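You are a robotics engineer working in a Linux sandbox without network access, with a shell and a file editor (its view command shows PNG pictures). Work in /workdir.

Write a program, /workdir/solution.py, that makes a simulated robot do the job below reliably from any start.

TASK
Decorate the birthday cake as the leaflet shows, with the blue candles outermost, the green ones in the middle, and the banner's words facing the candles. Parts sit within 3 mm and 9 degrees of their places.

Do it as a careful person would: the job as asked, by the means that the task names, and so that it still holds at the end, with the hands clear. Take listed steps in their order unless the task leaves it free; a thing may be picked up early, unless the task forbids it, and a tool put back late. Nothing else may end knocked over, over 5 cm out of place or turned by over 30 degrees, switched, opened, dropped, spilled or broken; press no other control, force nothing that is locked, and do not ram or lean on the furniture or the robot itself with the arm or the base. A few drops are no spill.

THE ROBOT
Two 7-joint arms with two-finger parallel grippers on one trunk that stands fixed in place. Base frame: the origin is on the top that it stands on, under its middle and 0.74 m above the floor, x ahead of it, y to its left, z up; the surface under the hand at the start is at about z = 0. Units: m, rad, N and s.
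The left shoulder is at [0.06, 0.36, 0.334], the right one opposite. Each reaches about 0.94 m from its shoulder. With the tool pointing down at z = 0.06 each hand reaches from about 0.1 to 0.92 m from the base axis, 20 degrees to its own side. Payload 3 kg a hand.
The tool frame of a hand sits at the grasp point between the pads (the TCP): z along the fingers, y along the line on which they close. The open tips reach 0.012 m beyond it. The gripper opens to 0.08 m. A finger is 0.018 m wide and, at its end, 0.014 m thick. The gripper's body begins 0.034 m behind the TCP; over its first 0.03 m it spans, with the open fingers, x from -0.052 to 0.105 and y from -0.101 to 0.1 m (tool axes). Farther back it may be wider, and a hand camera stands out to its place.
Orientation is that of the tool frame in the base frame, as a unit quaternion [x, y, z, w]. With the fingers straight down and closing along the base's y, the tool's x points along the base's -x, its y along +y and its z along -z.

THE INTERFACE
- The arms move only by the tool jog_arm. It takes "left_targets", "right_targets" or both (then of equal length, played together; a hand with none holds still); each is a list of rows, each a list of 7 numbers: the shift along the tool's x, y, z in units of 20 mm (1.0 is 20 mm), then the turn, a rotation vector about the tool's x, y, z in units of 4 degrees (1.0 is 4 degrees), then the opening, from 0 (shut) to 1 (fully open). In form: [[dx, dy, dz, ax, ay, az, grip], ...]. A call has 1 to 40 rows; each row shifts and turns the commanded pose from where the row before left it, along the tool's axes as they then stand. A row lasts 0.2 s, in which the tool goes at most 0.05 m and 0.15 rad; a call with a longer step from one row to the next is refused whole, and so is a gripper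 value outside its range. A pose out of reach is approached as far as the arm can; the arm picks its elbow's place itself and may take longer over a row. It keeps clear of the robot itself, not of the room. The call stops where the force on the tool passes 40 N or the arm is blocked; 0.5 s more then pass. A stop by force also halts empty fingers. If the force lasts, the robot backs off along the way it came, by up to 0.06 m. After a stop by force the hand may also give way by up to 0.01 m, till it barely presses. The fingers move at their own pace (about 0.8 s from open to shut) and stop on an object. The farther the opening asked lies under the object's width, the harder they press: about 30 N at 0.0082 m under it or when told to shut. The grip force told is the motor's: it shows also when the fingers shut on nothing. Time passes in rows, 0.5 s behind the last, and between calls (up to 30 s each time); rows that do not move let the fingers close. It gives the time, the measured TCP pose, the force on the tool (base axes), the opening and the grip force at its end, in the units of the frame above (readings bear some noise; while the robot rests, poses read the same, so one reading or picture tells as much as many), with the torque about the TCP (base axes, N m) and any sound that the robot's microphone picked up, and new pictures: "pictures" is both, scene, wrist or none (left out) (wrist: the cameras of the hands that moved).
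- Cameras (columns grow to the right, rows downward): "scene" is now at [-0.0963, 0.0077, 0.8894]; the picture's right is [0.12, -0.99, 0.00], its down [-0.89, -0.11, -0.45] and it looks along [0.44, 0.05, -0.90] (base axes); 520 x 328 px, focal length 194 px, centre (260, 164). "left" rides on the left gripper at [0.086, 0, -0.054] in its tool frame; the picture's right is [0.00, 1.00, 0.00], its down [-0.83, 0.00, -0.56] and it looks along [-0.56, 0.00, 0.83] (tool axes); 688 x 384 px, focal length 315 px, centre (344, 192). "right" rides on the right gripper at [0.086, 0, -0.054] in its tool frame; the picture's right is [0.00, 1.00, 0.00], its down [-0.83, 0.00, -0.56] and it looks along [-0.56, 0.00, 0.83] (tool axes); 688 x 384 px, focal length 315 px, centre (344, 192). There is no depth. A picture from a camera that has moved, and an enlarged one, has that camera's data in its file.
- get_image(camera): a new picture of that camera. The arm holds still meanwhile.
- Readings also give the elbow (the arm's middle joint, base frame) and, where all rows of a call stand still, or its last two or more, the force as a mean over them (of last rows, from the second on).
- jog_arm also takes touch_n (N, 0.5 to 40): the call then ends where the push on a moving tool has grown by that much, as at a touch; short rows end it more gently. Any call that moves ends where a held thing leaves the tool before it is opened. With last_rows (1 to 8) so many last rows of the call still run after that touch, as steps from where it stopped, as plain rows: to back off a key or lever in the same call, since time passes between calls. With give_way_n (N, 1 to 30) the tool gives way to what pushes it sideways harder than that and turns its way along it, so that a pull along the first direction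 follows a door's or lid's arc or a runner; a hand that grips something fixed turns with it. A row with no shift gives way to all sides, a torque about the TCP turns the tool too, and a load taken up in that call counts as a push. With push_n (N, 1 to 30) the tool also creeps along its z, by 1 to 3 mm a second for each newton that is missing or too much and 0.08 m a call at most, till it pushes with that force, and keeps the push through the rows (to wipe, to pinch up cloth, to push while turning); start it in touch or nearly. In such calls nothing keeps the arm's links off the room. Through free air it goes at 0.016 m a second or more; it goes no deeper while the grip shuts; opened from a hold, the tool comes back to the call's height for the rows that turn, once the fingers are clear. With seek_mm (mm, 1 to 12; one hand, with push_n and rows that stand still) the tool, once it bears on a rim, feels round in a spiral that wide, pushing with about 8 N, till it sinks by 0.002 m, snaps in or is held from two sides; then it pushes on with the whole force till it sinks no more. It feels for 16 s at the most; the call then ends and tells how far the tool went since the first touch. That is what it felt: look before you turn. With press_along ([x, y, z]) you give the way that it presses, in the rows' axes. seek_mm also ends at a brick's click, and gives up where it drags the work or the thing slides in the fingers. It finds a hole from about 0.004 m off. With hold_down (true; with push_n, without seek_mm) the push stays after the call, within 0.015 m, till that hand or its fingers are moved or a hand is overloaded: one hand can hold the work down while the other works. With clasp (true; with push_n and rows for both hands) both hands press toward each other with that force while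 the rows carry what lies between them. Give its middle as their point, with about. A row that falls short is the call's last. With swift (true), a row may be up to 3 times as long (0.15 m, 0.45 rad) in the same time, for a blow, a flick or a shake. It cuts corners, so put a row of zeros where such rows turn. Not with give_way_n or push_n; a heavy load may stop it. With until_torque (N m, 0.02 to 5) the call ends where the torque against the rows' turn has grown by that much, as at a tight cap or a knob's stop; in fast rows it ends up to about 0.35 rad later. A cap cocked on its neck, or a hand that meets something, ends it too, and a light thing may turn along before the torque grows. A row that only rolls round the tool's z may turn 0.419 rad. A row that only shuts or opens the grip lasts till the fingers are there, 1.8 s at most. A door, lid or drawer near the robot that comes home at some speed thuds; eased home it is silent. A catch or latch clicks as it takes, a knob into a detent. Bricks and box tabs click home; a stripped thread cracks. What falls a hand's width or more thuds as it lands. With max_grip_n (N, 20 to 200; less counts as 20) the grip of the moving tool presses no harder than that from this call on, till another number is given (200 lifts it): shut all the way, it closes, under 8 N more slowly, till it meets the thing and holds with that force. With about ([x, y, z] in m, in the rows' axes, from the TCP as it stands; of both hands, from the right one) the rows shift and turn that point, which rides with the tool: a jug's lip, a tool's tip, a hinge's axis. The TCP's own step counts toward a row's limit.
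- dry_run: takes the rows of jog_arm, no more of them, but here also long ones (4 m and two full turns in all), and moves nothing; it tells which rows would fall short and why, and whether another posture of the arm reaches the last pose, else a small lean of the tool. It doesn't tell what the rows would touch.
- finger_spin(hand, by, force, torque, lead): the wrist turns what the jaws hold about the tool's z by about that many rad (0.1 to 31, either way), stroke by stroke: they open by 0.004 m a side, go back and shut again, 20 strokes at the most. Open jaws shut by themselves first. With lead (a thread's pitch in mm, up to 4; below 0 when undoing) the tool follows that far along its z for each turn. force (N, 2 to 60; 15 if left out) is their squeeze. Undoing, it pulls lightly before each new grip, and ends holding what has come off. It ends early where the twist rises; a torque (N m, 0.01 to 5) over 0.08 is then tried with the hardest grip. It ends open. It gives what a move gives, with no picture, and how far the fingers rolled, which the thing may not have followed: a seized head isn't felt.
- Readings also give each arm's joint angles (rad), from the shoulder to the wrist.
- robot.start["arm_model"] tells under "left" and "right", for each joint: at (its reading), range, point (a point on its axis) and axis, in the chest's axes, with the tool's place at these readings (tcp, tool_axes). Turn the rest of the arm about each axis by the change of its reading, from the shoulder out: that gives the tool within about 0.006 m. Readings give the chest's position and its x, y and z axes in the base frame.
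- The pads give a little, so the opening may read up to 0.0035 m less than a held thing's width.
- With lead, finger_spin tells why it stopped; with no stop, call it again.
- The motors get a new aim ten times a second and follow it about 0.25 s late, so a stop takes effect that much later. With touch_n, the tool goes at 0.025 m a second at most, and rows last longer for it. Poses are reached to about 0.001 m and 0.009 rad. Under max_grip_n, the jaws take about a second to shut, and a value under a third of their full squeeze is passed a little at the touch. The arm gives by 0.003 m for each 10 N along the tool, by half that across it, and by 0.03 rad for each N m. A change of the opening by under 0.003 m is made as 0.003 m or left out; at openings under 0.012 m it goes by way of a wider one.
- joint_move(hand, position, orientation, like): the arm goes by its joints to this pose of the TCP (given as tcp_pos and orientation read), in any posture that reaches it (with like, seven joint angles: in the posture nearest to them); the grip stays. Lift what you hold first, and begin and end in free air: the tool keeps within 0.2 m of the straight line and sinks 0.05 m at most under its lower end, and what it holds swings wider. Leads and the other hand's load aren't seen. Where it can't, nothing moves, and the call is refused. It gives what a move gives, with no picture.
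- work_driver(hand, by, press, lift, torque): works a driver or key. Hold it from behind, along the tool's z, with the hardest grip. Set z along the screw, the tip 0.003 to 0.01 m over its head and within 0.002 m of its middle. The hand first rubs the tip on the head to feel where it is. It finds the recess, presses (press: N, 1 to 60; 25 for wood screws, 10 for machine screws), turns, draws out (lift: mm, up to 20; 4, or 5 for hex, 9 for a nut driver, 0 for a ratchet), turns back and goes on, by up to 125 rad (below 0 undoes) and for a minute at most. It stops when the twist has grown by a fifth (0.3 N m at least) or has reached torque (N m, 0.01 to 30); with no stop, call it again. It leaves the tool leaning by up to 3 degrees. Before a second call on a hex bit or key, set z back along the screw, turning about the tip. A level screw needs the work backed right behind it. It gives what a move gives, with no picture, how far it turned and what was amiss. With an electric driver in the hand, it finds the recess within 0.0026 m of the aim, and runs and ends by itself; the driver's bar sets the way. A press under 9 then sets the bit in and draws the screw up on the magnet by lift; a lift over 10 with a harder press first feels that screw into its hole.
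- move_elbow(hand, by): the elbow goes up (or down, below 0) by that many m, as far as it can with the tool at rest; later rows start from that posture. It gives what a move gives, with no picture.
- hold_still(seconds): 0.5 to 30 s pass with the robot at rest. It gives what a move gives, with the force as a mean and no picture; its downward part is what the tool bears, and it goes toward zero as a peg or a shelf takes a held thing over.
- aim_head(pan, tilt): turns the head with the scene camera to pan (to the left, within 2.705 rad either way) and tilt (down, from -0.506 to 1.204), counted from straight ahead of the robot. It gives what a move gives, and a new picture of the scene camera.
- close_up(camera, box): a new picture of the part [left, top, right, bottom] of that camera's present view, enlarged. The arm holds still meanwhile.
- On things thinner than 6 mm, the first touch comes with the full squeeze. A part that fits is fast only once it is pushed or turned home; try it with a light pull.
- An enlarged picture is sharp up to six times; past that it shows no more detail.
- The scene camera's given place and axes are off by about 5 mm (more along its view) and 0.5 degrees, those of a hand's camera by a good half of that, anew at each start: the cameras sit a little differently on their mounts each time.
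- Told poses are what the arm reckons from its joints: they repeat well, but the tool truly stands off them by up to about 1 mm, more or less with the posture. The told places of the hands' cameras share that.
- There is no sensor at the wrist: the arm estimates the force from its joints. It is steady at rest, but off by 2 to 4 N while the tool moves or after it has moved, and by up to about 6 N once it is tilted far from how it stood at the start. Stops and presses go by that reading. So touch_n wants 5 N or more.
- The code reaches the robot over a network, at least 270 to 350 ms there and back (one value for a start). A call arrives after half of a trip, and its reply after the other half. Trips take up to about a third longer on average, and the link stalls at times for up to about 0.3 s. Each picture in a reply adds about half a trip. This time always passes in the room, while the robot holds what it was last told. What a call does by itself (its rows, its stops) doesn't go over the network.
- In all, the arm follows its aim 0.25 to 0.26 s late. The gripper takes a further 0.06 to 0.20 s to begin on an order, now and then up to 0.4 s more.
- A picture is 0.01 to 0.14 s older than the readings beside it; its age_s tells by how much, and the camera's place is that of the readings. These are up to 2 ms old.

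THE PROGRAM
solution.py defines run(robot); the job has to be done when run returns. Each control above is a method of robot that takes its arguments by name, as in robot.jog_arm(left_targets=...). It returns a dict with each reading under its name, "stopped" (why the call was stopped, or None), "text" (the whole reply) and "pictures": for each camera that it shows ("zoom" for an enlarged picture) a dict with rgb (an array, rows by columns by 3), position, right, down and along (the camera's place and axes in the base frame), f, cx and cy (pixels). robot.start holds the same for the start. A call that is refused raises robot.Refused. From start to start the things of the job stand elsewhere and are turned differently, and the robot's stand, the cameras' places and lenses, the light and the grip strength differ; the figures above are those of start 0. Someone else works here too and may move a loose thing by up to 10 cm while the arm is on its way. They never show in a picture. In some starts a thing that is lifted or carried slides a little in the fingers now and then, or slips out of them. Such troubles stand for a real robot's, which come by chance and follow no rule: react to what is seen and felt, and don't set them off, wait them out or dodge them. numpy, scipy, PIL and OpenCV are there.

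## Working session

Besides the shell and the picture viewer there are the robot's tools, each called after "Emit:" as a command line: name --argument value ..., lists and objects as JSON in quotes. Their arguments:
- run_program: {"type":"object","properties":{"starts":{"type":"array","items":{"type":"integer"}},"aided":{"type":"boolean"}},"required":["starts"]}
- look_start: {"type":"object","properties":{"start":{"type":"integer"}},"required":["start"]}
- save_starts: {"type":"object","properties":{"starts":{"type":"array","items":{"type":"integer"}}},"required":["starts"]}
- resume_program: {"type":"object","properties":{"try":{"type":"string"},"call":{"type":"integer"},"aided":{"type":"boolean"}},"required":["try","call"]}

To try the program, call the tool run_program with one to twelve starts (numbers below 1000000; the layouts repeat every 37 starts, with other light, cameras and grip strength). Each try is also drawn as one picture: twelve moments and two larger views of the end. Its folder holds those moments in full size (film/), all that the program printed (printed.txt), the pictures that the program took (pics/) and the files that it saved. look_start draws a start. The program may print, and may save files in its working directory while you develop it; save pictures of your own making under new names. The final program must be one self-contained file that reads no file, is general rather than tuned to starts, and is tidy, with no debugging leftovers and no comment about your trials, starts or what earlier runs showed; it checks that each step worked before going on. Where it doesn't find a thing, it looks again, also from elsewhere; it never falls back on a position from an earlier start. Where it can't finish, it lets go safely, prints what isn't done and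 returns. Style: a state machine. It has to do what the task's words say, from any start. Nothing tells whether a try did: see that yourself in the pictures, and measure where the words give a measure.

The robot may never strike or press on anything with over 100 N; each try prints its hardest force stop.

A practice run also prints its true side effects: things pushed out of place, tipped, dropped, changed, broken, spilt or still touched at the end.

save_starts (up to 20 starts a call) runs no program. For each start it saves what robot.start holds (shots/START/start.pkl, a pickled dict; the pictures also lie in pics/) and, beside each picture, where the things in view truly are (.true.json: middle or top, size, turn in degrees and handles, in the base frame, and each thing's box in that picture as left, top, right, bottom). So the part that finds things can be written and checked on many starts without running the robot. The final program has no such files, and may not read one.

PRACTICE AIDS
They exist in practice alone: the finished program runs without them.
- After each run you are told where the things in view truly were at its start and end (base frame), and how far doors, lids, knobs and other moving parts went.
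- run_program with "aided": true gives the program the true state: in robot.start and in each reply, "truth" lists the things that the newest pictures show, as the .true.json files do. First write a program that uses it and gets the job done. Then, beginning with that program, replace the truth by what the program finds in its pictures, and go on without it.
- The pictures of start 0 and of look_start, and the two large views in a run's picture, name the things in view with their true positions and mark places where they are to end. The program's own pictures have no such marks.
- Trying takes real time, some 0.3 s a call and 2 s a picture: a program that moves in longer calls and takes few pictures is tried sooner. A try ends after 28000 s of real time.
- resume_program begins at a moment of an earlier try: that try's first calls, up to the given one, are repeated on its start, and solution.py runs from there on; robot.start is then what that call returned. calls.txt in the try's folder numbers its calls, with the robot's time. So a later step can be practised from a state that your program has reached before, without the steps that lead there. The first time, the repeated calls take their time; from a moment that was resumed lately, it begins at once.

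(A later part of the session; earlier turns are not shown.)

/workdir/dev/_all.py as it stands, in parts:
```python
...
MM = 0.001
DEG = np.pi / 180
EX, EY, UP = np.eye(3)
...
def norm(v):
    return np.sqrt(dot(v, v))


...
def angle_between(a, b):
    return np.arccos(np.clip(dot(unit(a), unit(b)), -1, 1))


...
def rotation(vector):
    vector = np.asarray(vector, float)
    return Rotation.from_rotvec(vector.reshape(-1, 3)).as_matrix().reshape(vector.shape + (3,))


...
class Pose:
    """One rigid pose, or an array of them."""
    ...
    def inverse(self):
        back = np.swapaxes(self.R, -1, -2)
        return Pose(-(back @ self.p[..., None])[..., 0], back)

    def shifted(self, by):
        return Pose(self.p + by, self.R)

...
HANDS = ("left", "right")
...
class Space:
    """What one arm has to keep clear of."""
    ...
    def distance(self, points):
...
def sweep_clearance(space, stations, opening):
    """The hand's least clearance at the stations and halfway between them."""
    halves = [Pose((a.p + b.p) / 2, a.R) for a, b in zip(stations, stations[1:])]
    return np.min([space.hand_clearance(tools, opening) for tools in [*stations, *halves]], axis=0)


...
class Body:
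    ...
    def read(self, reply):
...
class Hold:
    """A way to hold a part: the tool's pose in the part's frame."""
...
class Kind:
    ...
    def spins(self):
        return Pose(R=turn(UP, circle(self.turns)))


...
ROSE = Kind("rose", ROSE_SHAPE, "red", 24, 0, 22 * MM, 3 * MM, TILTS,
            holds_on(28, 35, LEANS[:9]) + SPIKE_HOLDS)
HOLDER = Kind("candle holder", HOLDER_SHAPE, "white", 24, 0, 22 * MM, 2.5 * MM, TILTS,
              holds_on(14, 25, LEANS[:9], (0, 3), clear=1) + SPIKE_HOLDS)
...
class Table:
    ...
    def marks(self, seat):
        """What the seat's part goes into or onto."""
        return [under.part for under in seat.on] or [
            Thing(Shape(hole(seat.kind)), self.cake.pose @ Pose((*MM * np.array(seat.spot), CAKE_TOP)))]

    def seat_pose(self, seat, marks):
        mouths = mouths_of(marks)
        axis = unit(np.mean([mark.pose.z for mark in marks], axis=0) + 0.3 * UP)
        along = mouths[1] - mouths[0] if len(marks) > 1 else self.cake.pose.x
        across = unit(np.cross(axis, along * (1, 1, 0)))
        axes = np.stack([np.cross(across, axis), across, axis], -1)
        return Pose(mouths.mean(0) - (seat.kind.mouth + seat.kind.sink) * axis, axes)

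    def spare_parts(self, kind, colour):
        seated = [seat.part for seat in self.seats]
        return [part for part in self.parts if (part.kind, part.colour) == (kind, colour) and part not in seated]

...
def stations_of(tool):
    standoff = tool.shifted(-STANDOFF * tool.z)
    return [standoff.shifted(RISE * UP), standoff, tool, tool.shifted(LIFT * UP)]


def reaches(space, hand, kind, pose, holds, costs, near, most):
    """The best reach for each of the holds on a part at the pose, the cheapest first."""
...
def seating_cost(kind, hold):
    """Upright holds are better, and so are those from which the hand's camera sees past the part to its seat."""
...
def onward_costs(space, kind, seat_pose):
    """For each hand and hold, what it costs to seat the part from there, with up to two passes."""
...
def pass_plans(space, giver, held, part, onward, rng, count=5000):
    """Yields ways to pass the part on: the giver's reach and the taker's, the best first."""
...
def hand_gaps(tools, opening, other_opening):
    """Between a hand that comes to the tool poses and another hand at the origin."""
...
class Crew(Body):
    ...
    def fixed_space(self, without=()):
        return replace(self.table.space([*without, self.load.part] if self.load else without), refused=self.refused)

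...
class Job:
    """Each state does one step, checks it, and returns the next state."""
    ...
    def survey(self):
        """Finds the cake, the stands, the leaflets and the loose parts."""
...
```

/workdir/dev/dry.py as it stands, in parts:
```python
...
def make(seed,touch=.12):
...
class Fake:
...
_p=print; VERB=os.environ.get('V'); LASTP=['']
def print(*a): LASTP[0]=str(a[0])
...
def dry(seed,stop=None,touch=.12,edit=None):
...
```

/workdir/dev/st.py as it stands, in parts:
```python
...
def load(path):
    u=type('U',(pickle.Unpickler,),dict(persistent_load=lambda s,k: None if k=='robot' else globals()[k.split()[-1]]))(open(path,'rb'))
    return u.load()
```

```bash
cd /workdir; cat > dev/t_d1.py <<'E'
__name__='x'
exec(open('/workdir/dev/dry.py').read())
def skip(n):
    def ed(j):
        t=j.table
        for seat in t.seats[:n]:
            p=t.spare_parts(seat.kind,seat.colour)[0]; p.pose=t.seat_pose(seat,t.marks(seat)); p.base=t.cake; seat.part=p
    return ed
for seed in (0,1):
    s,t=make(seed); j=Job(Fake()); j.table=j.crew.table=t; skip(8)(j)
    holds=HOLDER.holds
    lean=lambda h: round(np.arctan2(h.tool.z[0],-h.tool.z[2])/DEG)
    _p([(round(h.width/MM),lean(h)) for h in holds])
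    _p('seating',np.round([seating_cost(HOLDER,h) for h in holds],1))
    for seat in t.seats[8:14]:
        pose=t.seat_pose(seat,t.marks(seat)).shifted(HOLDER.drop*UP)
        t0=time.process_time(); o=onward_costs(j.crew.fixed_space(),HOLDER,pose)
        _p(seat,round(time.process_time()-t0,1)); 
        for h in HANDS: _p('   ',h,o[h].round(1))
    for part in t.spare_parts(HOLDER,'white'):
        _p('part',(part.pose.p/MM).round(),round(angle_between(part.pose.z,UP)/DEG))
        for h in HANDS:
            r=reaches(j.crew.fixed_space([part]),h,HOLDER,part.pose,holds,np.zeros(len(holds)),None,30)
            _p('    ',h,[(holds.index(x.hold),round(x.cost,1)) for x in r])
E
OMP_NUM_THREADS=1 python dev/t_d1.py
```

```text
[(14, 0), (14, 0), (14, -22), (14, -22), (14, 22), (14, 22), (14, -45), (14, -45), (14, 45), (14, 45), (14, -66), (14, -66), (14, 66), (14, 66), (14, -90), (14, -90), (14, 90), (14, 90), (4, -90), (4, 90), (4, -114), (4, 114), (4, -135), (4, 135), (4, -158), (4, 158), (4, -180)]
seating [0.  0.4 0.7 1.2 0.  0.5 1.2 1.6 0.2 0.6 1.4 1.8 0.4 0.8 2.7 3.2 0.7 1.2 0.9 0.7 2.2 1.2 2.7 1.7 3.3 3.3 4. ]
the white candle holder at (-68.6, -18.4) mm 3.7
    left [7.5 8.  7.5 3.3 7.5 2.6 2.5 3.  1.5 2.  7.5 2.9 7.5 1.9 7.5 8.  7.5 8.  5.5 5.5 5.5 5.5 5.5 5.5 5.5 5.5 5.5]
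    right [8.5 8.9 8.5 3.1 8.5 2.5 8.5 8.9 8.5 8.9 8.5 8.9 8.5 8.9 8.5 8.9 8.5 8.9 4.5 4.5 4.5 4.5 4.5 4.5 4.5 4.5 4.5]
the white candle holder at (-50.2, -50.2) mm 3.8
    left [0.3 0.7 2.1 2.8 1.5 2.3 6.3 6.7 6.3 6.7 6.3 6.7 6.3 6.7 6.3 6.7 6.3 6.7 3.1 3.1 3.1 3.1 3.1 3.1 3.1 3.1 3.1]
    right [0.1 0.6 6.1 6.6 6.1 6.6 6.1 6.6 6.1 6.6 6.1 6.6 6.1 6.6 6.1 6.6 6.1 6.6 3.3 3.3 3.3 3.3 3.3 3.3 3.3 3.3 3.3]
the white candle holder at (-18.4, -68.6) mm 3.8
    left [0.2 0.7 0.9 1.3 0.8 1.3 2.2 2.8 6.2 6.7 6.2 6.7 6.2 6.7 6.2 6.7 6.2 6.7 3.1 3.1 3.1 3.1 3.1 3.1 3.1 3.1 3.1]
    right [0.1 0.6 0.9 1.4 0.3 0.8 2.2 2.6 6.1 6.6 6.1 6.6 6.1 6.6 6.1 6.6 6.1 6.6 3.2 3.2 3.2 3.2 3.2 3.2 3.2 3.2 3.2]
the white candle holder at (18.4, -68.6) mm 3.7
    left [0.1 0.6 0.9 1.4 0.3 0.7 1.9 2.5 6.1 6.6 6.1 6.6 6.1 6.6 6.1 6.6 6.1 6.6 3.1 3.1 3.1 3.1 3.1 3.1 3.1 3.1 3.1]
    right [0.1 0.6 0.9 1.3 0.3 0.7 2.2 2.9 6.1 6.6 6.1 6.6 6.1 6.6 6.1 6.6 6.1 6.6 3.1 3.1 3.1 3.1 3.1 3.1 3.1 3.1 3.1]
the white candle holder at (50.2, -50.2) mm 3.2
    left [0.1 0.6 0.9 1.4 0.5 1.  1.7 2.5 6.1 6.6 6.1 6.6 6.1 6.6 6.1 6.6 6.1 6.6 3.1 3.1 3.1 3.1 3.1 3.1 3.1 3.1 3.1]
    right [0.1 0.6 1.1 1.6 0.5 1.  2.1 2.9 6.1 6.6 6.1 6.6 6.1 6.6 6.1 6.6 6.1 6.6 3.1 3.1 3.1 3.1 3.1 3.1 3.1 3.1 3.1]
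the white candle holder at (68.6, -18.4) mm 2.7
    left [6.7 7.1 0.9 1.4 0.9 1.3 1.6 2.2 0.7 1.2 6.7 2.7 6.7 1.7 6.7 7.1 6.7 7.1 3.5 3.5 3.5 3.5 3.5 3.5 3.5 3.5 3.5]
    right [6.5 7.  1.3 1.9 0.5 1.  1.8 2.3 0.8 1.3 2.4 2.9 1.4 1.9 6.5 7.  6.5 7.  3.7 3.7 3.7 3.7 3.7 3.7 3.7 3.7 3.7]
part [472. 266.  19.] 110
     left []
     right []
part [384. 232.  19.] 110
     left [(21, np.float64(0.4)), (20, np.float64(1.2))]
     right [(20, np.float64(1.8))]
part [132. 243.   1.] 68
     left [(5, np.float64(0.9)), (4, np.float64(1.0))]
     right []
part [318. 182.   1.] 68
     left []
     right []
part [463. 183.  19.] 110
     left []
     right []
part [338. 515.   1.] 68
     left []
     right []
[(14, 0), (14, 0), (14, -22), (14, -22), (14, 22), (14, 22), (14, -45), (14, -45), (14, 45), (14, 45), (14, -66), (14, -66), (14, 66), (14, 66), (14, -90), (14, -90), (14, 90), (14, 90), (4, -90), (4, 90), (4, -114), (4, 114), (4, -135), (4, 135), (4, -158), (4, 158), (4, -180)]
seating [0.  0.4 0.7 1.2 0.  0.5 1.2 1.6 0.2 0.6 1.4 1.8 0.4 0.8 2.7 3.2 0.7 1.2 0.9 0.7 2.2 1.2 2.7 1.7 3.3 3.3 4. ]
the white candle holder at (-68.6, -18.4) mm 2.4
    left [6.3 6.7 0.9 1.4 0.3 0.7 1.3 1.8 0.3 0.8 6.3 6.7 6.3 6.7 6.3 6.7 6.3 6.7 3.3 3.3 3.3 3.3 3.3 3.3 3.3 3.3 3.3]
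    right [6.3 6.8 1.  1.5 0.3 0.8 1.4 2.  0.4 1.  1.8 2.2 0.8 1.4 6.3 6.8 6.3 6.8 3.3 3.3 3.3 3.3 3.3 3.3 3.3 3.3 3.3]
the white candle holder at (-50.2, -50.2) mm 2.6
    left [0.1 0.6 0.8 1.3 0.2 0.6 1.3 1.8 0.3 0.8 6.1 6.6 6.1 6.6 6.1 6.6 6.1 6.6 3.2 3.2 3.2 3.2 3.2 3.2 3.2 3.2 3.2]
    right [0.3 0.8 0.9 1.4 0.2 0.7 1.4 1.8 0.4 0.8 1.8 2.2 0.8 1.2 6.2 6.7 6.2 6.7 3.1 3.1 3.1 3.1 3.1 3.1 3.1 3.1 3.1]
the white candle holder at (-18.4, -68.6) mm 2.7
    left [0.1 0.6 0.8 1.3 0.2 0.7 1.3 1.8 0.3 0.8 6.1 6.6 6.1 6.6 6.1 6.6 6.1 6.6 3.2 3.2 3.2 3.2 3.2 3.2 3.2 3.2 3.2]
    right [0.2 0.7 0.9 1.3 0.2 0.7 1.4 1.9 0.4 0.9 2.8 6.7 1.8 6.7 6.2 6.7 6.2 6.7 3.1 3.1 3.1 3.1 3.1 3.1 3.1 3.1 3.1]
the white candle holder at (18.4, -68.6) mm 2.6
    left [0.1 0.6 0.9 1.4 0.2 0.7 1.4 1.9 0.4 0.9 2.9 6.6 1.9 6.6 6.1 6.6 6.1 6.6 3.2 3.2 3.2 3.2 3.2 3.2 3.2 3.2 3.2]
    right [0.2 0.6 0.8 1.3 0.2 0.7 1.3 1.8 0.3 0.8 2.7 6.6 1.7 6.6 6.2 6.6 6.2 6.6 3.1 3.1 3.1 3.1 3.1 3.1 3.1 3.1 3.1]
the white candle holder at (50.2, -50.2) mm 3.2
    left [0.1 0.6 0.9 1.4 0.2 0.7 1.4 1.9 0.4 0.9 1.8 2.3 0.9 1.3 6.1 6.6 6.1 6.6 3.2 3.2 3.2 3.2 3.2 3.2 3.2 3.2 3.2]
    right [0.2 0.6 0.8 1.3 0.2 0.6 1.3 1.8 0.3 0.8 1.6 2.1 0.7 1.1 6.2 6.6 6.2 6.6 3.1 3.1 3.1 3.1 3.1 3.1 3.1 3.1 3.1]
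the white candle holder at (68.6, -18.4) mm 2.8
    left [6.3 6.8 0.9 1.5 0.3 0.8 1.5 2.  0.5 1.  1.8 2.3 0.8 1.5 6.3 6.8 6.3 6.8 3.3 3.3 3.3 3.3 3.3 3.3 3.3 3.3 3.3]
    right [6.3 6.7 0.9 1.4 0.3 0.7 1.3 1.8 0.3 0.8 1.6 2.1 0.7 1.3 6.3 6.7 6.3 6.7 3.3 3.3 3.3 3.3 3.3 3.3 3.3 3.3 3.3]
part [437. 237.   1.] 68
     left []
     right []
part [121. 128.  19.] 110
     left [(20, np.float64(3.1))]
     right []
part [121. 129.  19.] 110
     left []
     right []
part [216. 176.   1.] 68
     left [(15, np.float64(1.4)), (14, np.float64(1.5)), (17, np.float64(2.8))]
     right []
part [113. 191.  19.] 110
     left []
     right []
part [134. 258.  19.] 110
     left []
     right []
```

```bash
cd /workdir; cat > dev/t_d2.py <<'E'
__name__='x'
exec(open('/workdir/dev/dry.py').read())
for seed in (0,1):
    s,t=make(seed); j=Job(Fake()); j.table=j.crew.table=t
    holds=HOLDER.holds
    _p('cake',t.cake.pose.p,'stand',t.stand.pose.p,'board',t.boards[0].pose.p,'rack',t.clutter[0].pose.p)
    for part in t.spare_parts(HOLDER,'white'):
        sp=j.crew.fixed_space([part]); up=replace(sp,low=sp.low-UP)
        _p('part',(part.pose.p/MM).round(),round(angle_between(part.pose.z,UP)/DEG),'gap',round(up.distance(part.corners).min()/MM,1))
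        bare=Space(sp.low*[9,9,1],sp.high*9)
        for name,S in(('bare',bare),('full',sp)):
            out=[]
            for h in holds:
                tools=part.pose@HOLDER.spins@h.tool
                out.append(sweep_clearance(S,stations_of(tools),h.opening).max()/MM)
            _p('    ',name,np.round(out).astype(int).clip(-9,9))
E
OMP_NUM_THREADS=1 python dev/t_d2.py
```

```text
cake [0.351 0.041 0.   ] stand [ 0.308 -0.256  0.   ] board [0.357 0.355 0.   ] rack [0.45  0.725 0.   ]
part [472. 266.  19.] 110 gap 16.1
     bare [-9 -9 -9 -9 -9 -9 -9 -9 -9 -9 -9 -9 -4 -1 -3  0 -3  0  5  5  7  7  6  6  6 -9 -9]
     full [-9 -9 -9 -9 -9 -9 -9 -9 -9 -9 -9 -9 -9 -9 -9 -9 -9 -6 -9 -9 -7 -7 -9 -9 -8 -9 -9]
part [384. 232.  19.] 110 gap 28.3
     bare [-9 -9 -9 -9 -9 -9 -9 -9 -9 -9 -9 -9 -4 -1 -3  0 -3  0  5  5  7  7  6  6  6 -9 -9]
     full [-9 -9 -9 -9 -9 -9 -9 -9 -9 -9 -9 -9 -9 -9 -9 -9 -9 -9 -6 -6  2  7  5 -9 -9 -9 -9]
part [132. 243.   1.] 68 gap 50.2
     bare [-9 -9 -9 -9  4  5  4  6  4  6  6  8  6  8  4  7  4  7 -5 -5 -6 -9 -9 -9 -9 -9 -9]
     full [-9 -9 -9 -9  3  4  4  6  4  6  6  8  6  8 -9 -9 -9 -9 -9 -9 -9 -9 -9 -9 -9 -9 -9]
part [318. 182.   1.] 68 gap 13.3
     bare [-9 -9 -9 -9  4  5  4  6  4  6  6  8  6  8  4  7  4  7 -5 -5 -6 -9 -9 -9 -9 -9 -9]
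     full [-9 -9 -9 -9 -9 -9 -9 -9 -9 -9 -9 -9 -9 -9 -9 -9 -9 -9 -9 -9 -9 -9 -9 -9 -9 -9 -9]
part [463. 183.  19.] 110 gap 16.3
     bare [-9 -9 -9 -9 -9 -9 -9 -9 -9 -9 -9 -9 -4 -1 -3  0 -3  0  5  5  7  7  6  6  6 -9 -9]
     full [-9 -9 -9 -9 -9 -9 -9 -9 -9 -9 -9 -9 -9 -9 -9 -9 -5 -4 -6 -6 -9 -9 -9 -9 -9 -9 -9]
part [338. 515.   1.] 68 gap 25.5
     bare [-9 -9 -9 -9  4  5  4  6  4  6  6  8  6  8  4  7  4  7 -5 -5 -6 -9 -9 -9 -9 -9 -9]
     full [-9 -9 -9 -9 -9 -9 -9 -8 -9 -8 -7 -5 -7 -5 -9 -9 -9 -9 -5 -5 -9 -9 -9 -9 -9 -9 -9]
cake [ 0.323 -0.055  0.   ] stand [ 0.334 -0.306  0.   ] board [0.342 0.203 0.   ] rack [0.45  0.525 0.   ]
part [437. 237.   1.] 68 gap 5.3
     bare [-9 -9 -9 -9  4  5  4  6  4  6  6  8  6  8  4  7  4  7 -5 -5 -6 -9 -9 -9 -9 -9 -9]
     full [-9 -9 -9 -9 -2 -1 -1  0 -1  0 -3 -1 -3 -1 -8 -6 -9 -7 -9 -9 -9 -9 -9 -9 -9 -9 -9]
part [121. 128.  19.] 110 gap -0.2
     bare [-9 -9 -9 -9 -9 -9 -9 -9 -9 -9 -9 -9 -4 -1 -3  0 -3  0  5  5  7  7  6  6  6 -9 -9]
     full [-9 -9 -9 -9 -9 -9 -9 -9 -9 -9 -9 -9 -4 -1 -9 -7 -3  0  0  0  1  1 -1 -1 -9 -9 -9]
part [121. 129.  19.] 110 gap 0.1
     bare [-9 -9 -9 -9 -9 -9 -9 -9 -9 -9 -9 -9 -4 -1 -3  0 -3  0  5  5  7  7  6  6  6 -9 -9]
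     full [-9 -9 -9 -9 -9 -9 -9 -9 -9 -9 -9 -9 -9 -9 -9 -9 -3 -5  0  0 -1 -1  0  0 -2 -9 -9]
part [216. 176.   1.] 68 gap 36.9
     bare [-9 -9 -9 -9  4  5  4  6  4  6  6  8  6  8  4  7  4  7 -5 -5 -6 -9 -9 -9 -9 -9 -9]
     full [-9 -9 -9 -9 -9 -9 -9 -9 -2 -1  6  8  6  8  4  7 -3 -2 -5 -8 -9 -9 -9 -9 -9 -9 -9]
part [113. 191.  19.] 110 gap 1.6
     bare [-9 -9 -9 -9 -9 -9 -9 -9 -9 -9 -9 -9 -4 -1 -3  0 -3  0  5  5  7  7  6  6  6 -9 -9]
     full [-9 -9 -9 -9 -9 -9 -9 -9 -9 -9 -9 -9 -9 -9 -5 -5 -5 -5  2  2  2  2 -9 -9 -9 -9 -9]
part [134. 258.  19.] 110 gap 24.2
     bare [-9 -9 -9 -9 -9 -9 -9 -9 -9 -9 -9 -9 -4 -1 -3  0 -3  0  5  5  7  7  6  6  6 -9 -9]
     full [-9 -9 -9 -9 -9 -9 -9 -9 -9 -9 -9 -9 -5 -2 -9 -7 -6 -6  1 -9 -5 -9 -9 -9 -9 -9 -9]
```

```bash
cd /workdir; cat dev/st.py; cat > dev/t_d3.py <<'E'
exec(open('/workdir/dev/st.py').read())
for s in (0,3,6):
    f=sorted(glob.glob(f'/workdir/runs/013_start{s}/states/*.pkl'))[1]
    j=load(f); T=[t for t in survey(s)[1] if t['name'] in('sugar rose','candle holder')]
    if s==0: print(T[0])
    for p in j.table.parts:
        if p.kind in(ROSE,HOLDER) and not p.base:
            t=min(T,key=lambda t:norm(np.array(t['centre'])-p.middle))
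            print(p.kind.name,(p.middle/MM).round(),round(angle_between(p.pose.z,UP)/DEG),round(np.arctan2(p.pose.z[1],p.pose.z[0])/DEG),'|',(np.array(t['centre'])/MM).round(),t['tilt'],t['yaw'])
E
OMP_NUM_THREADS=1 python dev/t_d3.py
```

```text
exec(open('/workdir/dev/lib.py').read())
View.__getstate__=lambda s:s.__dict__
def load(path):
    u=type('U',(pickle.Unpickler,),dict(persistent_load=lambda s,k: None if k=='robot' else globals()[k.split()[-1]]))(open(path,'rb'))
    return u.load()
{'name': 'sugar rose', 'centre': [0.344, 0.469, 0.02], 'size': [0.029, 0.029, 0.042], 'yaw': 118.0, 'tilt': 143, 'foot_top_z': [-0.007, 0.047]}
rose [379. 246.  20.] 139 179 | [378. 245.  20.] 143 14.0
rose [518. 260.  20.] 138 -91 | [517. 259.  20.] 144 -154.0
candle holder [491. 352.  13.] 112 164 | [490. 350.  13.] 111 65.0
candle holder [495. 321.  13.] 111 107 | [494. 319.  13.] 111 58.0
candle holder [373. 521.  13.] 112 -166 | [373. 517.  13.] 111 -36.0
candle holder [450. 546.   8.] 72 95 | [449. 542.   8.] 68 -171.0
candle holder [150. 253.   8.] 69 21 | [151. 252.   8.] 68 106.0
candle holder [154. 111.  14.] 110 -52 | [153. 109.  13.] 111 29.0
rose [391. 484.  20.] 138 154 | [392. 483.  20.] 143 88.0
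rose [228. 315.  20.] 137 175 | [229. 314.  20.] 143 -104.0
rose [575. 297.  21.] 174 171 | [576. 296.  21.] 180 -163.0
candle holder [367. 468.   8.] 68 103 | [368. 467.   8.] 69 164.0
candle holder [456. 523.  13.] 111 23 | [456. 521.  13.] 111 -75.0
candle holder [178. 468.  13.] 108 109 | [180. 466.  12.] 108 16.0
candle holder [591. 367.   8.] 69 166 | [590. 365.   8.] 69 14.0
candle holder [620. 277.  13.] 108 -56 | [620. 275.  12.] 108 -23.0
candle holder [470. 125.  13.] 113 156 | [470. 124.  13.] 111 105.0
rose [487. -53.  20.] 144 105 | [488. -50.  20.] 143 6.0
rose [ 505. -130.   21.] 179 -95 | [ 506. -127.   21.] 180 -154.0
rose [179. -23.  20.] 145 75 | [182. -20.  20.] 144 148.0
candle holder [293.  78.  13.] 110 -121 | [295.  80.  13.] 111 141.0
candle holder [194. -65.  14.] 111 -163 | [197. -62.  13.] 111 -81.0
candle holder [ 290. -192.    8.] 68 -106 | [ 293. -184.    8.] 68 36.0
candle holder [ 514. -171.    8.] 69 87 | [ 516. -164.    8.] 69 -169.0
candle holder [ 110. -163.    8.] 70 147 | [ 114. -158.    8.] 68 115.0
candle holder [638. -75.  14.] 110 4 | [638. -72.  13.] 111 85.0
```

```bash
cd /workdir; grep -n -B14 -m1 "cannot be passed" runs/013_start2/log.txt | grep -v "^.*alt" | cut -c1-200; grep -n -B12 -m1 "cannot be passed" runs/013_start8/log.txt | grep -v "^.*alt" | cut -c1-200; cat src/a_geom.py | sed -n 1,200p | grep -n "^def \|^class \|    def \|^[A-Z]" ; grep -n "^def \|^class \|    def \|^[A-Z]" src/e_fit.py src/b_arm.py
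```

```text
102-== approach call=77 t=148 real=395 cpu=69 pics=43 seat=the red rose at (-34, 8) mm
103-  reach left w=4 lean=180 cost=3.3 at=[582.2 367.8  33.2] z=[-0.13, -0.02, -0.99]
104-    [78] move left [464.2 138.9 146.4] dq=0.03 open=15.6 
105-    [79] move left [588.8 368.7 132.8] dq=0.01 open=15.6 
106-    [80] jog left n=1 d=[0. 0. 0.] g=16.0 open=15.6 F=[-1.4  0.4 -0.2] 
107-  fit#33 measure_part rose q=0.77 sup=[0.81, 0.73] seen=[105, 112] strain=1.1 d=[-0.6  0.1  0.3] rot=4.6 at=[579.9 367.7  21.5] tilt=175.8
108-    [83] jog left n=2 d=[-2.8 -1.7 49. ] g=16.0 open=15.6 F=[-0.6  1.7 -0.3] 
109-  fit#34 measure_part rose q=0.78 sup=[0.83, 0.8, 0.72] seen=[105, 110, 112] strain=1.3 d=[0.1 0.3 0.5] rot=0.6 at=[580.2 367.9  21.6] tilt=175.5
110-    [85] jog left n=11 d=[ 0.7 -0.1 50.5] g=16.0 open=15.6 F=[-0.2  0.1  2.1] 
111-    [86] jog left n=1 d=[0. 0. 0.] g=0.0 open=3.3 F=[-0.4 -0.2  1.2] 
112-    [87] jog left n=8 d=[  6.2  -0.4 -79.8] g=0.0 open=3.3 F=[-1.2  0.4  0. ] 
113-== carry call=87 t=169 real=426 cpu=71 pics=46 seat=the red rose at (-34, 8) mm
114-  fit#35 measure_held rose q=0.87 sup=[0.87] seen=[51] strain=1.1 d=[-1.2  0.8  0.3] rot=3.3 at=[578.6 368.4 102. ] tilt=172.1
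115-== hand_over call=88 t=169 real=428 cpu=71 pics=47 seat=the red rose at (-34, 8) mm
116:the rose cannot be passed on
161-  reach left w=4 lean=180 cost=3.3 at=[558.6 248.4  33.4] z=[-0.1, -0.01, -0.99]
162-    [117] move left [563.6 249.1 133.1] dq=0.01 open=44.2 
163-    [118] jog left n=1 d=[0. 0. 0.] g=16.0 open=16.1 F=[-0.5 -0.5 -1.3] 
164-  fit#41 measure_part rose q=0.81 sup=[0.81, 0.82] seen=[105, 109] strain=1.9 d=[-1.8  1.7  0.1] rot=0.4 at=[555.6 250.   21.3] tilt=174.2
165-    [121] jog left n=2 d=[-2.8  1.9 50.2] g=16.0 open=16.1 F=[ 1.2 -1.   1.4] 
166-  fit#42 measure_part rose q=0.80 sup=[0.82, 0.79, 0.81] seen=[105, 110, 109] strain=1.9 d=[-0.7  0.7  0.3] rot=0.3 at=[554.9 250.6  21.5] tilt=174.2
167-    [123] jog left n=10 d=[ 0.2  0.8 49.9] g=16.0 open=16.1 F=[-0.2  0.5  1.9] 
168-    [124] jog left n=1 d=[0. 0. 0.] g=0.0 open=3.2 F=[-0.4  0.3  1.2] 
169-    [125] jog left n=8 d=[  8.3  -0.5 -79.6] g=0.0 open=3.2 F=[ 0.5 -0.7 -1.2] 
170-== carry call=125 t=232 real=546 cpu=78 pics=59 seat=the red rose at (-34, 8) mm
171-  fit#43 measure_held rose q=0.93 sup=[0.93] seen=[51] strain=0.9 d=[-1.1  0.2 -0.1] rot=1.8 at=[553.9 250.8 101.3] tilt=172.4
172-== hand_over call=126 t=232 real=548 cpu=78 pics=60 seat=the red rose at (-34, 8) mm
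173:the rose cannot be passed on
3:The order is the leaflet's: roses and posts, banner, stars, candle holders, candles.
4:Loose parts are picked up by the spike and passed to the other hand, which takes the head.
5:Each part is lined up with its seat in the cameras of both hands before it is lowered.
6:Lengths are in metres and angles in radians, in the robot's base frame unless said otherwise.
18:MM = 0.001
19:DEG = np.pi / 180
20:EX, EY, UP = np.eye(3)
21:TOOL_DOWN = np.diag([-1.0, 1.0, -1.0])
24:class Trouble(Exception):
28:class Lost(Exception):
31:    def __init__(self, part, what):
38:def dot(a, b):
42:def norm(v):
46:def unit(v):
51:def angle_between(a, b):
55:def wrap(angle):
59:def rotation(vector):
64:def turn(axis, angle):
68:def rotation_vector(matrix):
72:def swing(a, b):
79:def grid(*axes):
83:def circle(count):
87:def heading(angle):
91:class Pose:
94:    def __init__(self, p=(0, 0, 0), R=np.eye(3)):
105:    def __getitem__(self, index):
108:    def __matmul__(self, other):
111:    def inverse(self):
115:    def shifted(self, by):
118:    def to_world(self, points):
121:    def to_local(self, points):
124:    def at(self, *point):
127:    def gap_to(self, other):
132:    def toward(self, other, share):
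138:def flat_pose(x, y, yaw):
142:def join(poses):
src/e_fit.py:3:class Solid:
src/e_fit.py:6:    def __init__(self, corners, slack=0.0):
src/e_fit.py:13:    def edge_samples(self, step):
src/e_fit.py:25:    def depths(self, points):
src/e_fit.py:28:    def hides(self, points, eye, margin):
src/e_fit.py:38:def lathe(*profile, at=(0, 0), slack=0.0, sides=24):
src/e_fit.py:44:def block(low, high, slack=0.0):
src/e_fit.py:49:class Outline:
src/e_fit.py:57:class Shape:
src/e_fit.py:58:    def __init__(self, *solids, step=MM):
src/e_fit.py:65:    def edges(self):
src/e_fit.py:75:    def centroid(self):
src/e_fit.py:79:    def balls(self):
src/e_fit.py:85:    def hides(self, points, eye, margin):
src/e_fit.py:91:    def outline(self, pose, view):
src/e_fit.py:104:class Thing:
src/e_fit.py:109:    def middle(self):
src/e_fit.py:113:    def corners(self):
src/e_fit.py:116:    def hides(self, points, eye, margin):
src/e_fit.py:121:class Balls:
src/e_fit.py:125:    def hides(self, points, eye, margin):
src/e_fit.py:132:def hand_shape(opening, boxes=None):
src/e_fit.py:136:class Freedom:
src/e_fit.py:139:    def __init__(self, pivot, shifts=(), turns=()):
src/e_fit.py:143:    def apply(self, pose, amounts):
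src/e_fit.py:149:CHANCE_SUPPORT = 0.4
src/e_fit.py:153:class Fit:
src/e_fit.py:161:    def quality(self):
src/e_fit.py:165:    def evidence(self):
src/e_fit.py:170:def search_pose(shape, pose, freedom, views, rng, count, blurs=(1.8, 1.3, 0.9, 0.6, 0.45)):
src/e_fit.py:198:def edge_offsets(view, pixels, normals, width):
src/e_fit.py:214:def fit_pose(shape, pose, freedom, views, rng, count=1200):
src/e_fit.py:246:def best_fits(shape, seeds, views, rng, most=5):
src/e_fit.py:254:class Pattern:
src/e_fit.py:260:    def scores(self, poses, views):
src/e_fit.py:270:    def matches(self, views, places, rng, most=1, spread=(0.008, 0.008, 0.08), apart=0.15):
src/e_fit.py:286:def border_pattern(colour, points, inward, widths):
src/e_fit.py:292:def polygon_border(corners, count):
src/e_fit.py:301:def pad_quarter(side, across, along):
src/e_fit.py:308:OPEN_PADS = Shape(*map(pad_quarter, *grid((1, -1), (1, -1), (1, -1))), step=0.5 * MM)
src/e_fit.py:311:def calibrate_camera(body, hand, rng):
src/b_arm.py:3:HANDS = ("left", "right")
src/b_arm.py:4:OTHER = {"left": "right", "right": "left"}
src/b_arm.py:5:SIDE = {"left": 1.0, "right": -1.0}
src/b_arm.py:6:SHOULDER = {hand: np.array([0.06, 0.36 * SIDE[hand], 0.334]) for hand in HANDS}
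src/b_arm.py:7:LINKS = ((0, 0, 0), (0, 0, -1), (0, 0.316, 1), (0.0825, 0, 1),
src/b_arm.py:9:WRIST_TO_TOOL = 0.207
src/b_arm.py:10:JOINT_LOW = np.array([-2.862, -1.727, -2.862, 0.105, -2.862, -0.575, -3.647])
src/b_arm.py:11:JOINT_HIGH = np.array([2.862, 1.727, 2.862, 3.036, 2.862, 3.124, 2.076])
src/b_arm.py:12:FULL_OPENING = 0.08
src/b_arm.py:15:def link_poses(hand, q):
src/b_arm.py:34:def tool_pose(hand, q):
src/b_arm.py:39:def elbow_swivel(hand, q):
src/b_arm.py:47:def natural_wrist(hand, tool):
src/b_arm.py:54:def twist_of(hand, q):
src/b_arm.py:62:def joints_for(hand, tool, twist):
src/b_arm.py:102:def joint_room(q):
```

```bash
cd /workdir; cat > dev/t_d4.py <<'E'
__name__='x'
exec(open('/workdir/dev/dry.py').read())
s,t=make(0); j=Job(Fake()); j.table=j.crew.table=t
seat=t.seats[1]; pose=t.seat_pose(seat,t.marks(seat)).shifted(ROSE.drop*UP)
o=onward_costs(j.crew.fixed_space(),ROSE,pose); holds=ROSE.holds
lean=lambda h: round(np.arctan2(h.tool.z[0],-h.tool.z[2])/DEG)
_p([(round(h.width/MM),lean(h)) for h in holds]); _p(o)
part=t.spare_parts(ROSE,'red')[0]
for g in holds:
    out=[]
    for h in holds:
        takes=g.tool.inverse()@ROSE.spins@h.tool
        out.append(hand_gaps(takes,h.opening,g.opening).max()/MM)
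    _p(round(g.width/MM),lean(g),np.round(out,1))
g=holds[-1]
for a,b in itertools.islice(pass_plans(j.crew.fixed_space(),'left',g,part,o['right'],j.rng),3): _p(a.tool.p,lean(b.hold),b.hold.width,a.cost)
E
sed -i '1a import itertools' dev/t_d4.py; OMP_NUM_THREADS=1 python dev/t_d4.py
```

```text
[(28, 0), (28, -22), (28, 22), (28, -45), (28, 45), (28, -66), (28, 66), (28, -90), (28, 90), (4, -90), (4, 90), (4, -114), (4, 114), (4, -135), (4, 135), (4, -158), (4, 158), (4, -180)]
{'left': array([0.1335, 0.8537, 0.239 , 1.3827, 0.4396, 6.1335, 1.345 , 6.1335, 6.1335, 3.1335, 3.1335, 3.1335, 3.1335, 3.1335, 3.1335, 3.1335, 3.1335, 3.1335]), 'right': array([0.1335, 0.8537, 0.239 , 1.3831, 0.3831, 6.1335, 6.1335, 6.1335, 6.1335, 3.1335, 3.1335, 3.1335, 3.1335, 3.1335, 3.1335, 3.1335, 3.1335, 3.1335])}
28 0 [ 0.   0.   0.   0.   0.   0.   0.  -4.7 -4.7  2.5  5.5  7.7 11.8 16.1 16.1 14.3 14.3 14.1]
28 -22 [ 0.   0.   0.   0.   0.   0.   0.   0.   0.   2.4  3.9  9.7 11.3 15.9 15.9 14.3 14.3 14.1]
28 22 [ 0.   0.   0.   0.   0.   0.   0.   0.   0.   3.9  3.9  9.7 11.3 15.9 15.9 14.3 14.3 14.1]
28 -45 [ 0.   0.   0.   0.   0.   0.   0.   0.   0.   3.8  3.8 10.9 10.9 14.7 15.9 14.4 14.4 14.2]
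28 45 [ 0.   0.   0.   0.   0.   0.   0.   0.   0.   3.8  3.8 10.9 10.9 14.7 14.7 14.4 14.4 14.2]
28 -66 [ 0.   0.   0.   0.   0.   0.   0.   0.   0.   4.1  4.1 11.3 11.3 15.9 15.9 14.2 14.2 14. ]
28 66 [ 0.   0.   0.   0.   0.   0.   0.   0.   0.   4.1  4.1 11.3 11.3 14.5 14.5 10.8 10.8  6.5]
28 -90 [-4.8  0.   0.   0.   0.   0.   0.   0.   0.   5.3  5.3  5.9  5.9  7.4  7.4  8.5  8.5  5.5]
28 90 [-4.8  0.   0.   0.   0.   0.   0.   0.   0.   5.3  5.3  5.9  5.9  7.4  7.4  6.9  6.9  2.5]
4 -90 [ 2.5  2.4  3.9  3.8  3.8  4.1  4.1  5.2  5.2  0.   0.   0.   0.   0.   0.   0.   0.  -4.6]
4 90 [ 5.5  3.9  3.9  3.8  3.8  4.1  4.1  5.2  5.2  0.   0.   0.   0.   0.   0.   0.   0.  -4.7]
4 -114 [ 7.7  9.7  9.7 10.9 10.9 11.3 11.3  5.5  5.5  0.   0.   0.   0.   0.   0.   0.   0.   0. ]
4 114 [11.8 11.3 11.3 10.9 10.9 11.3 11.3  5.5  5.5  0.   0.   0.   0.   0.   0.   0.   0.   0. ]
4 -135 [16.1 15.9 15.9 14.7 14.7 15.9 14.5  6.4  6.4  0.   0.   0.   0.   0.   0.   0.   0.   0. ]
4 135 [16.1 15.9 15.9 15.9 14.7 15.9 14.5  6.4  6.4  0.   0.   0.   0.   0.   0.   0.   0.   0. ]
4 -158 [14.3 14.3 14.3 14.4 14.4 14.2 10.8  7.7  5.4  0.   0.   0.   0.   0.   0.   0.   0.   0. ]
4 158 [14.3 14.3 14.3 14.4 14.4 14.2 10.8  7.7  5.4  0.   0.   0.   0.   0.   0.   0.   0.   0. ]
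4 -180 [14.1 14.1 14.1 14.2 14.2 14.   6.5  5.5  2.5 -4.7 -4.7  0.   0.   0.   0.   0.   0.   0. ]
[0.4257 0.1979 0.2005] 0 0.028 1.3734678023454066
[0.464  0.1954 0.1969] 0 0.028 1.4430059065076988
[0.399  0.1602 0.2234] 22 0.028 1.460944549302351
```

```bash
cd /workdir; ls runs/013_start2/states runs/013_start8/states; cat > dev/t_d5.py <<'E'
exec(open('/workdir/dev/st.py').read())
import itertools
j=load(sorted(glob.glob('/workdir/runs/013_start2/states/*.pkl'))[2]); t=j.table; j.crew.refused=[]; t.back_wall=.735
seat=t.seats[1]; pose=t.seat_pose(seat,t.marks(seat)).shifted(ROSE.drop*UP)
o=onward_costs(j.crew.fixed_space(),ROSE,pose); holds=ROSE.holds
print(o, j.crew.load)
part=t.spare_parts(ROSE,'red')[0]
g=holds[-1]
for k in range(6):
    h=Hold(Pose(np.random.normal(size=3)*.001,rotation(np.random.normal(size=3)*.05))@g.tool,g.width,0) if k else g
    print([ (a.tool.p,round(a.cost,2)) for a,b in itertools.islice(pass_plans(j.crew.fixed_space([part]),'left',h,part,o['right'],j.rng),2)])
E
OMP_NUM_THREADS=1 python dev/t_d5.py; sed -n 116,135p runs/013_start2/log.txt | cut -c1-170
```

```text
runs/013_start2/states:
0029_choose.pkl
0032_choose.pkl
0077_choose.pkl
0146_choose.pkl
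0188_choose.pkl
0221_choose.pkl
0252_choose.pkl
0292_choose.pkl
0324_choose.pkl
0359_choose.pkl

runs/013_start8/states:
0024_choose.pkl
0027_choose.pkl
0034_choose.pkl
0037_choose.pkl
0079_choose.pkl
0107_choose.pkl
0116_choose.pkl
the rose cannot be passed on
!! TROUBLE
== recover call=88 t=169 real=430 cpu=73 pics=47 seat=the red rose at (-34, 8) mm
== carry call=88 t=169 real=430 cpu=73 pics=47 seat=the red rose at (-34, 8) mm
  fit#36 measure_held rose q=0.92 sup=[0.92] seen=[54] strain=0.5 d=[-0.6  0.3  0.4] rot=0.0 at=[578.  368.8 102.4] tilt=171.0
== hand_over call=89 t=169 real=434 cpu=73 pics=48 seat=the red rose at (-34, 8) mm
    [90] jog right n=1 d=[0. 0. 0.] g=38.0 open=38.3 F=[ 0.1 -0.2 -0.3] 
    [91] move left [453.6 237.2 160.9] dq=0.02 open=3.3 
    REFUSED joint_move it found no way there; nothing moved [-0.005, 0.604, 0.039, 1.988, 1.414, 2.406, -3.032] from {'left': [-0.072, 0.363, 0.07, 2.182, 0.637, 1.529, -
    [92] move left [458.2 161.2 238.4] dq=0.01 open=3.3 
    [93] move left [496.2 146.2 331.3] dq=0.04 open=3.3 
    [94] move right [447.1  73.5 387.1] dq=0.01 open=38.3 
  fit#37 measure_held rose q=0.89 sup=[0.91, 0.87] seen=[89, 51] strain=1.1 d=[-0.2  0.9  1.2] rot=0.0 at=[490.7 138.3 337.6] tilt=56.3
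    [97] jog right n=3 d=[-0.8  1.8 45. ] g=38.0 open=38.3 F=[ 0.1  0.7 -1.6] 
  fit#38 measure_held rose q=0.86 sup=[0.89, 0.8] seen=[92, 48] strain=1.3 d=[-1.2 -0.1  0.4] rot=1.6 at=[489.5 138.2 338. ] tilt=56.3
    [100] jog right n=6 d=[ 0.9  1.4 28.7] g=38.0 open=38.3 F=[ 1.7  0.7 -1.9] 
    [101] jog right n=1 d=[0. 0. 0.] g=44.3 open=44.2 F=[ 1.9  0.9 -1.8] 
    [102] jog right n=2 d=[ -1.1  -0.8 -22.8] g=44.3 open=44.2 F=[ 1.1  1.2 -3.1] 
the right hand did not get hold of the rose
!! TROUBLETraceback (most recent call last):
  File "/workdir/dev/t_d5.py", line 5, in <module>
    o=onward_costs(j.crew.fixed_space(),ROSE,pose); holds=ROSE.holds
                   ~~~~~~~~~~~~~~~~~~^^
  File "/workdir/dev/_all.py", line 1723, in fixed_space
    return replace(self.table.space([*without, self.load.part] if self.load else without), refused=self.refused)
                   ~~~~~~~~~~~~~~~~^^^^^^^^^^^^^^^^^^^^^^^^^^^^^^^^^^^^^^^^^^^^^^^^^^^^^^
  File "/workdir/dev/_all.py", line 1318, in space
    space = Space(np.array([-0.5, self.right_wall, 0]), np.array([self.back_wall, 1.3, 1.4]), [MAST])
                                  ^^^^^^^^^^^^^^^
AttributeError: 'Table' object has no attribute 'right_wall'
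```

```bash
cd /workdir; sed -n 97,104p runs/013_start2/calls.txt | cut -c1-200; cat > solution.py <<'E'
import numpy as np
def run(robot):
    rows=[[0.9/20/6,1.4/20/6,28.7/20/6,0,0,0,38/80]]*6
    print({k:robot.start[k] for k in robot.start if 'joint' in k or 'tcp' in k or 'orient' in k})
    print(robot.dry_run(right_targets=rows)['text'])
    print(robot.jog_arm(right_targets=rows,touch_n=5)['text'])
E
```

```text
97 188.6 s jog_arm
98 189.0 s close_up
99 189.5 s close_up
100 193.4 s jog_arm
101 194.7 s jog_arm
102 195.9 s jog_arm
103 196.2 s close_up
104 198.9 s jog_arm
```

Emit:
resume_program --try "013_start2" --call 99

```text
start 2: the program ran to its end; ended at 193 s after 2 calls; force stops 0; side effects: ck rose1 is still touched; picture: runs/014_start2/film.png
truly, at the start (base frame, m): birthday cake middle [0.291, -0.04, 0.047], turned 176.0 degrees; sugar rose middle [0.625, 0.252, 0.02], turned 115.0 degrees; sugar rose middle [0.581, 0.367, 0.021], turned -29.0 degrees; sugar rose middle [0.187, 0.27, 0.02], turned 31.0 degrees; candle holder middle [0.5, 0.154, 0.008], turned 53.0 degrees; striped banner post middle [0.461, -0.276, 0.081], turned -112.0 degrees; striped banner post middle [0.405, -0.416, 0.081], turned -112.0 degrees; birthday banner middle [0.394, -0.331, 0.038], turned -112.0 degrees; gold star middle [0.445, -0.322, 0.048], turned -112.0 degrees; gold star middle [0.424, -0.374, 0.048], turned -112.0 degrees; cake leaflet middle [0.62, -0.048, 0.133], turned -87.0 degrees; candle stand middle [0.37, -0.321, 0.026], turned -112.0 degrees; rose stand middle [0.357, 0.255, 0.015], turned -90.0 degrees
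truly, at the end (base frame, m): birthday cake middle [0.291, -0.04, 0.047], turned 176.0 degrees; sugar rose middle [0.625, 0.252, 0.02], turned 115.0 degrees; sugar rose middle [0.491, 0.139, 0.339], turned 95.0 degrees; sugar rose middle [0.292, -0.026, 0.086], turned 106.0 degrees; candle holder middle [0.5, 0.154, 0.008], turned 53.0 degrees; striped banner post middle [0.461, -0.276, 0.081], turned -112.0 degrees; striped banner post middle [0.405, -0.416, 0.081], turned -112.0 degrees; birthday banner middle [0.394, -0.331, 0.038], turned -112.0 degrees; cake leaflet middle [0.62, -0.048, 0.133], turned -87.0 degrees; rose stand middle [0.357, 0.255, 0.015], turned -90.0 degrees
{'left_tcp_pos': [0.4963, 0.1461, 0.3311], 'left_orientation': [-0.445, -0.072, 0.654, -0.607], 'left_joint angles': [-0.037, 0.607, 0.075, 1.986, 1.403, 2.391, -3.025], 'right_tcp_pos': [0.4678, 0.1058, 0.3636], 'right_orientation': [-0.205, 0.858, 0.313, 0.353], 'right_joint angles': [2.574, -0.134, -1.738, 2.424, -0.105, -0.278, 0.414]}
every row is in reach
time: 193.2
left_tcp_pos: [0.4963, 0.1459, 0.3311]
left_orientation: [-0.445, -0.072, 0.654, -0.607]
left_contact_force: [-0.8, 0.6, 6.2]
left_moment: [0.55, -0.05, -0.07]
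left_opening: 0.0033
left_gripper_force: 23.7
left_joint angles: [-0.037, 0.607, 0.075, 1.988, 1.403, 2.391, -3.025]
left_elbow: [0.3081, 0.3629, 0.547]
right_tcp_pos: [0.4804, 0.1262, 0.3479]
right_orientation: [-0.205, 0.858, 0.311, 0.353]
right_contact_force: [1.6, 0.9, -0.7]
right_moment: [0.07, 0.18, 0.17]
right_opening: 0.0383
right_gripper_force: 0.0
right_joint angles: [2.862, -0.632, -1.632, 2.128, 1.213, -0.564, -1.115]
right_elbow: [0.2661, -0.3331, 0.5859]
right joints allow a turn about the tool's z of: [3.142, -2.443]
chest position: [-0.0001, 0.0, 0.334]
chest axes: [[1.0, 0.0001, 0.0], [-0.0001, 1.0, 0.0], [0.0, 0.0, 1.0]]
head pan, tilt: [-0.03, 1.114]
```

```bash
cd /workdir; sed -n 91,146p src/a_geom.py; sed -n 57,134p src/e_fit.py
```

```text
class Pose:
    """One rigid pose, or an array of them."""

    def __init__(self, p=(0, 0, 0), R=np.eye(3)):
        p, R = np.asarray(p, float), np.asarray(R, float)
        shape = np.broadcast_shapes(p.shape[:-1], R.shape[:-2])
        self.p = np.array(np.broadcast_to(p, shape + (3,)))
        self.R = np.array(np.broadcast_to(R, shape + (3, 3)))

    x = property(lambda self: self.R[..., 0])
    y = property(lambda self: self.R[..., 1])
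    z = property(lambda self: self.R[..., 2])
    yaw = property(lambda self: np.arctan2(self.R[..., 1, 0], self.R[..., 0, 0]))

    def __getitem__(self, index):
        return Pose(self.p[index], self.R[index])

    def __matmul__(self, other):
        return Pose(self.p + (self.R @ other.p[..., None])[..., 0], self.R @ other.R)

    def inverse(self):
        back = np.swapaxes(self.R, -1, -2)
        return Pose(-(back @ self.p[..., None])[..., 0], back)

    def shifted(self, by):
        return Pose(self.p + by, self.R)

    def to_world(self, points):
        return points @ np.swapaxes(self.R, -1, -2) + self.p[..., None, :]

    def to_local(self, points):
        return (points - self.p[..., None, :]) @ self.R

    def at(self, *point):
        return self.p + self.R @ np.array(point, float)

    def gap_to(self, other):
        """The distance and the angle between two poses."""
        cosine = (np.sum(self.R * other.R, axis=(-1, -2)) - 1) / 2
        return norm(self.p - other.p), np.arccos(np.clip(cosine, -1, 1))

    def toward(self, other, share):
        share = np.asarray(share, float)[..., None]
        spin = rotation_vector(other.R @ self.R.T)
        return Pose(self.p + share * (other.p - self.p), rotation(share * spin) @ self.R)


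def flat_pose(x, y, yaw):
    return Pose(np.stack([x, y, np.zeros_like(x)], -1), turn(UP, yaw))


def join(poses):
    return Pose(np.concatenate([a.p.reshape(-1, 3) for a in poses]),
                np.concatenate([a.R.reshape(-1, 3, 3) for a in poses]))


class Shape:
    def __init__(self, *solids, step=MM):
        self.solids, self.step = solids, step
        self.corners = np.concatenate([solid.corners for solid in solids])
        self.middle = (self.corners.min(0) + self.corners.max(0)) / 2
        self.radius = norm(self.corners - self.middle).max()

    @cached_property
    def edges(self):
        pieces = []
        for solid in self.solids:
            samples = solid.edge_samples(self.step)
            free = np.all([(other.depths(samples[0]).max(1) > 0.1 * MM) | (other is solid)
                           for other in self.solids], axis=0)
            pieces.append([column[free] for column in samples] + [np.full(free.sum(), solid.slack)])
        return [np.concatenate(column) for column in zip(*pieces)]

    @cached_property
    def centroid(self):
        return np.average([s.middle for s in self.solids], axis=0, weights=[s.hull.volume for s in self.solids])

    @cached_property
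    def balls(self):
        """Small balls all over the edges, to keep clear of."""
        points = np.concatenate([self.corners, self.edges[0]])
        _, first = np.unique(np.rint(points / 0.0065), axis=0, return_index=True)
        return with_radius(points[first], 1.2 * MM)

    def hides(self, points, eye, margin):
        hidden = norm(np.cross(self.middle - eye, unit(points - eye))) < self.radius + 2 * abs(margin)
        if hidden.any():
            hidden[hidden] = np.any([solid.hides(points[hidden], eye, margin) for solid in self.solids], axis=0)
        return hidden

    def outline(self, pose, view):
        points, runs, first, second, lengths, slack = self.edges
        eye = pose.inverse().at(*view.pose.p)
        keep = np.nonzero(dot(first, points - eye) * dot(second, points - eye) < 0)[0]
        keep = keep[~self.hides(points[keep], eye, -0.1 * MM)]
        keep = keep[view.shows(pose.to_world(points[keep]))]
        pixels, ahead = (view.project(pose.to_world(points[keep] + by * runs[keep])) for by in (0, 0.1 * MM))
        seen = norm(ahead - pixels) / (0.1 * MM * view.scale_at(pose.at(*self.middle)))
        normals = unit(ahead - pixels)[:, ::-1] * (1, -1)
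        return Outline(points[keep], normals, seen * lengths[keep] / MM, slack[keep])


@dataclass(eq=False)
class Thing:
    shape: Shape
    pose: Pose

    @property
    def middle(self):
        return self.pose.at(*self.shape.middle)

    @property
    def corners(self):
        return self.pose.to_world(self.shape.corners)

    def hides(self, points, eye, margin):
        return self.shape.hides(self.pose.to_local(points), (eye - self.pose.p) @ self.pose.R, margin)


@dataclass(eq=False)
class Balls:
    """A chain of balls, as a screen."""
    balls: np.ndarray

    def hides(self, points, eye, margin):
        sight, centres = (points - eye)[:, None], self.balls[:, :3] - eye
        share = np.clip(dot(sight, centres) / dot(sight, sight), 0, 1)
        return (norm(share[..., None] * sight - centres) < self.balls[:, 3] + margin).any(-1)


@cache
def hand_shape(opening, boxes=None):
    return Shape(*(block(*box / MM) for box in hand_boxes(opening)[:boxes]))
```

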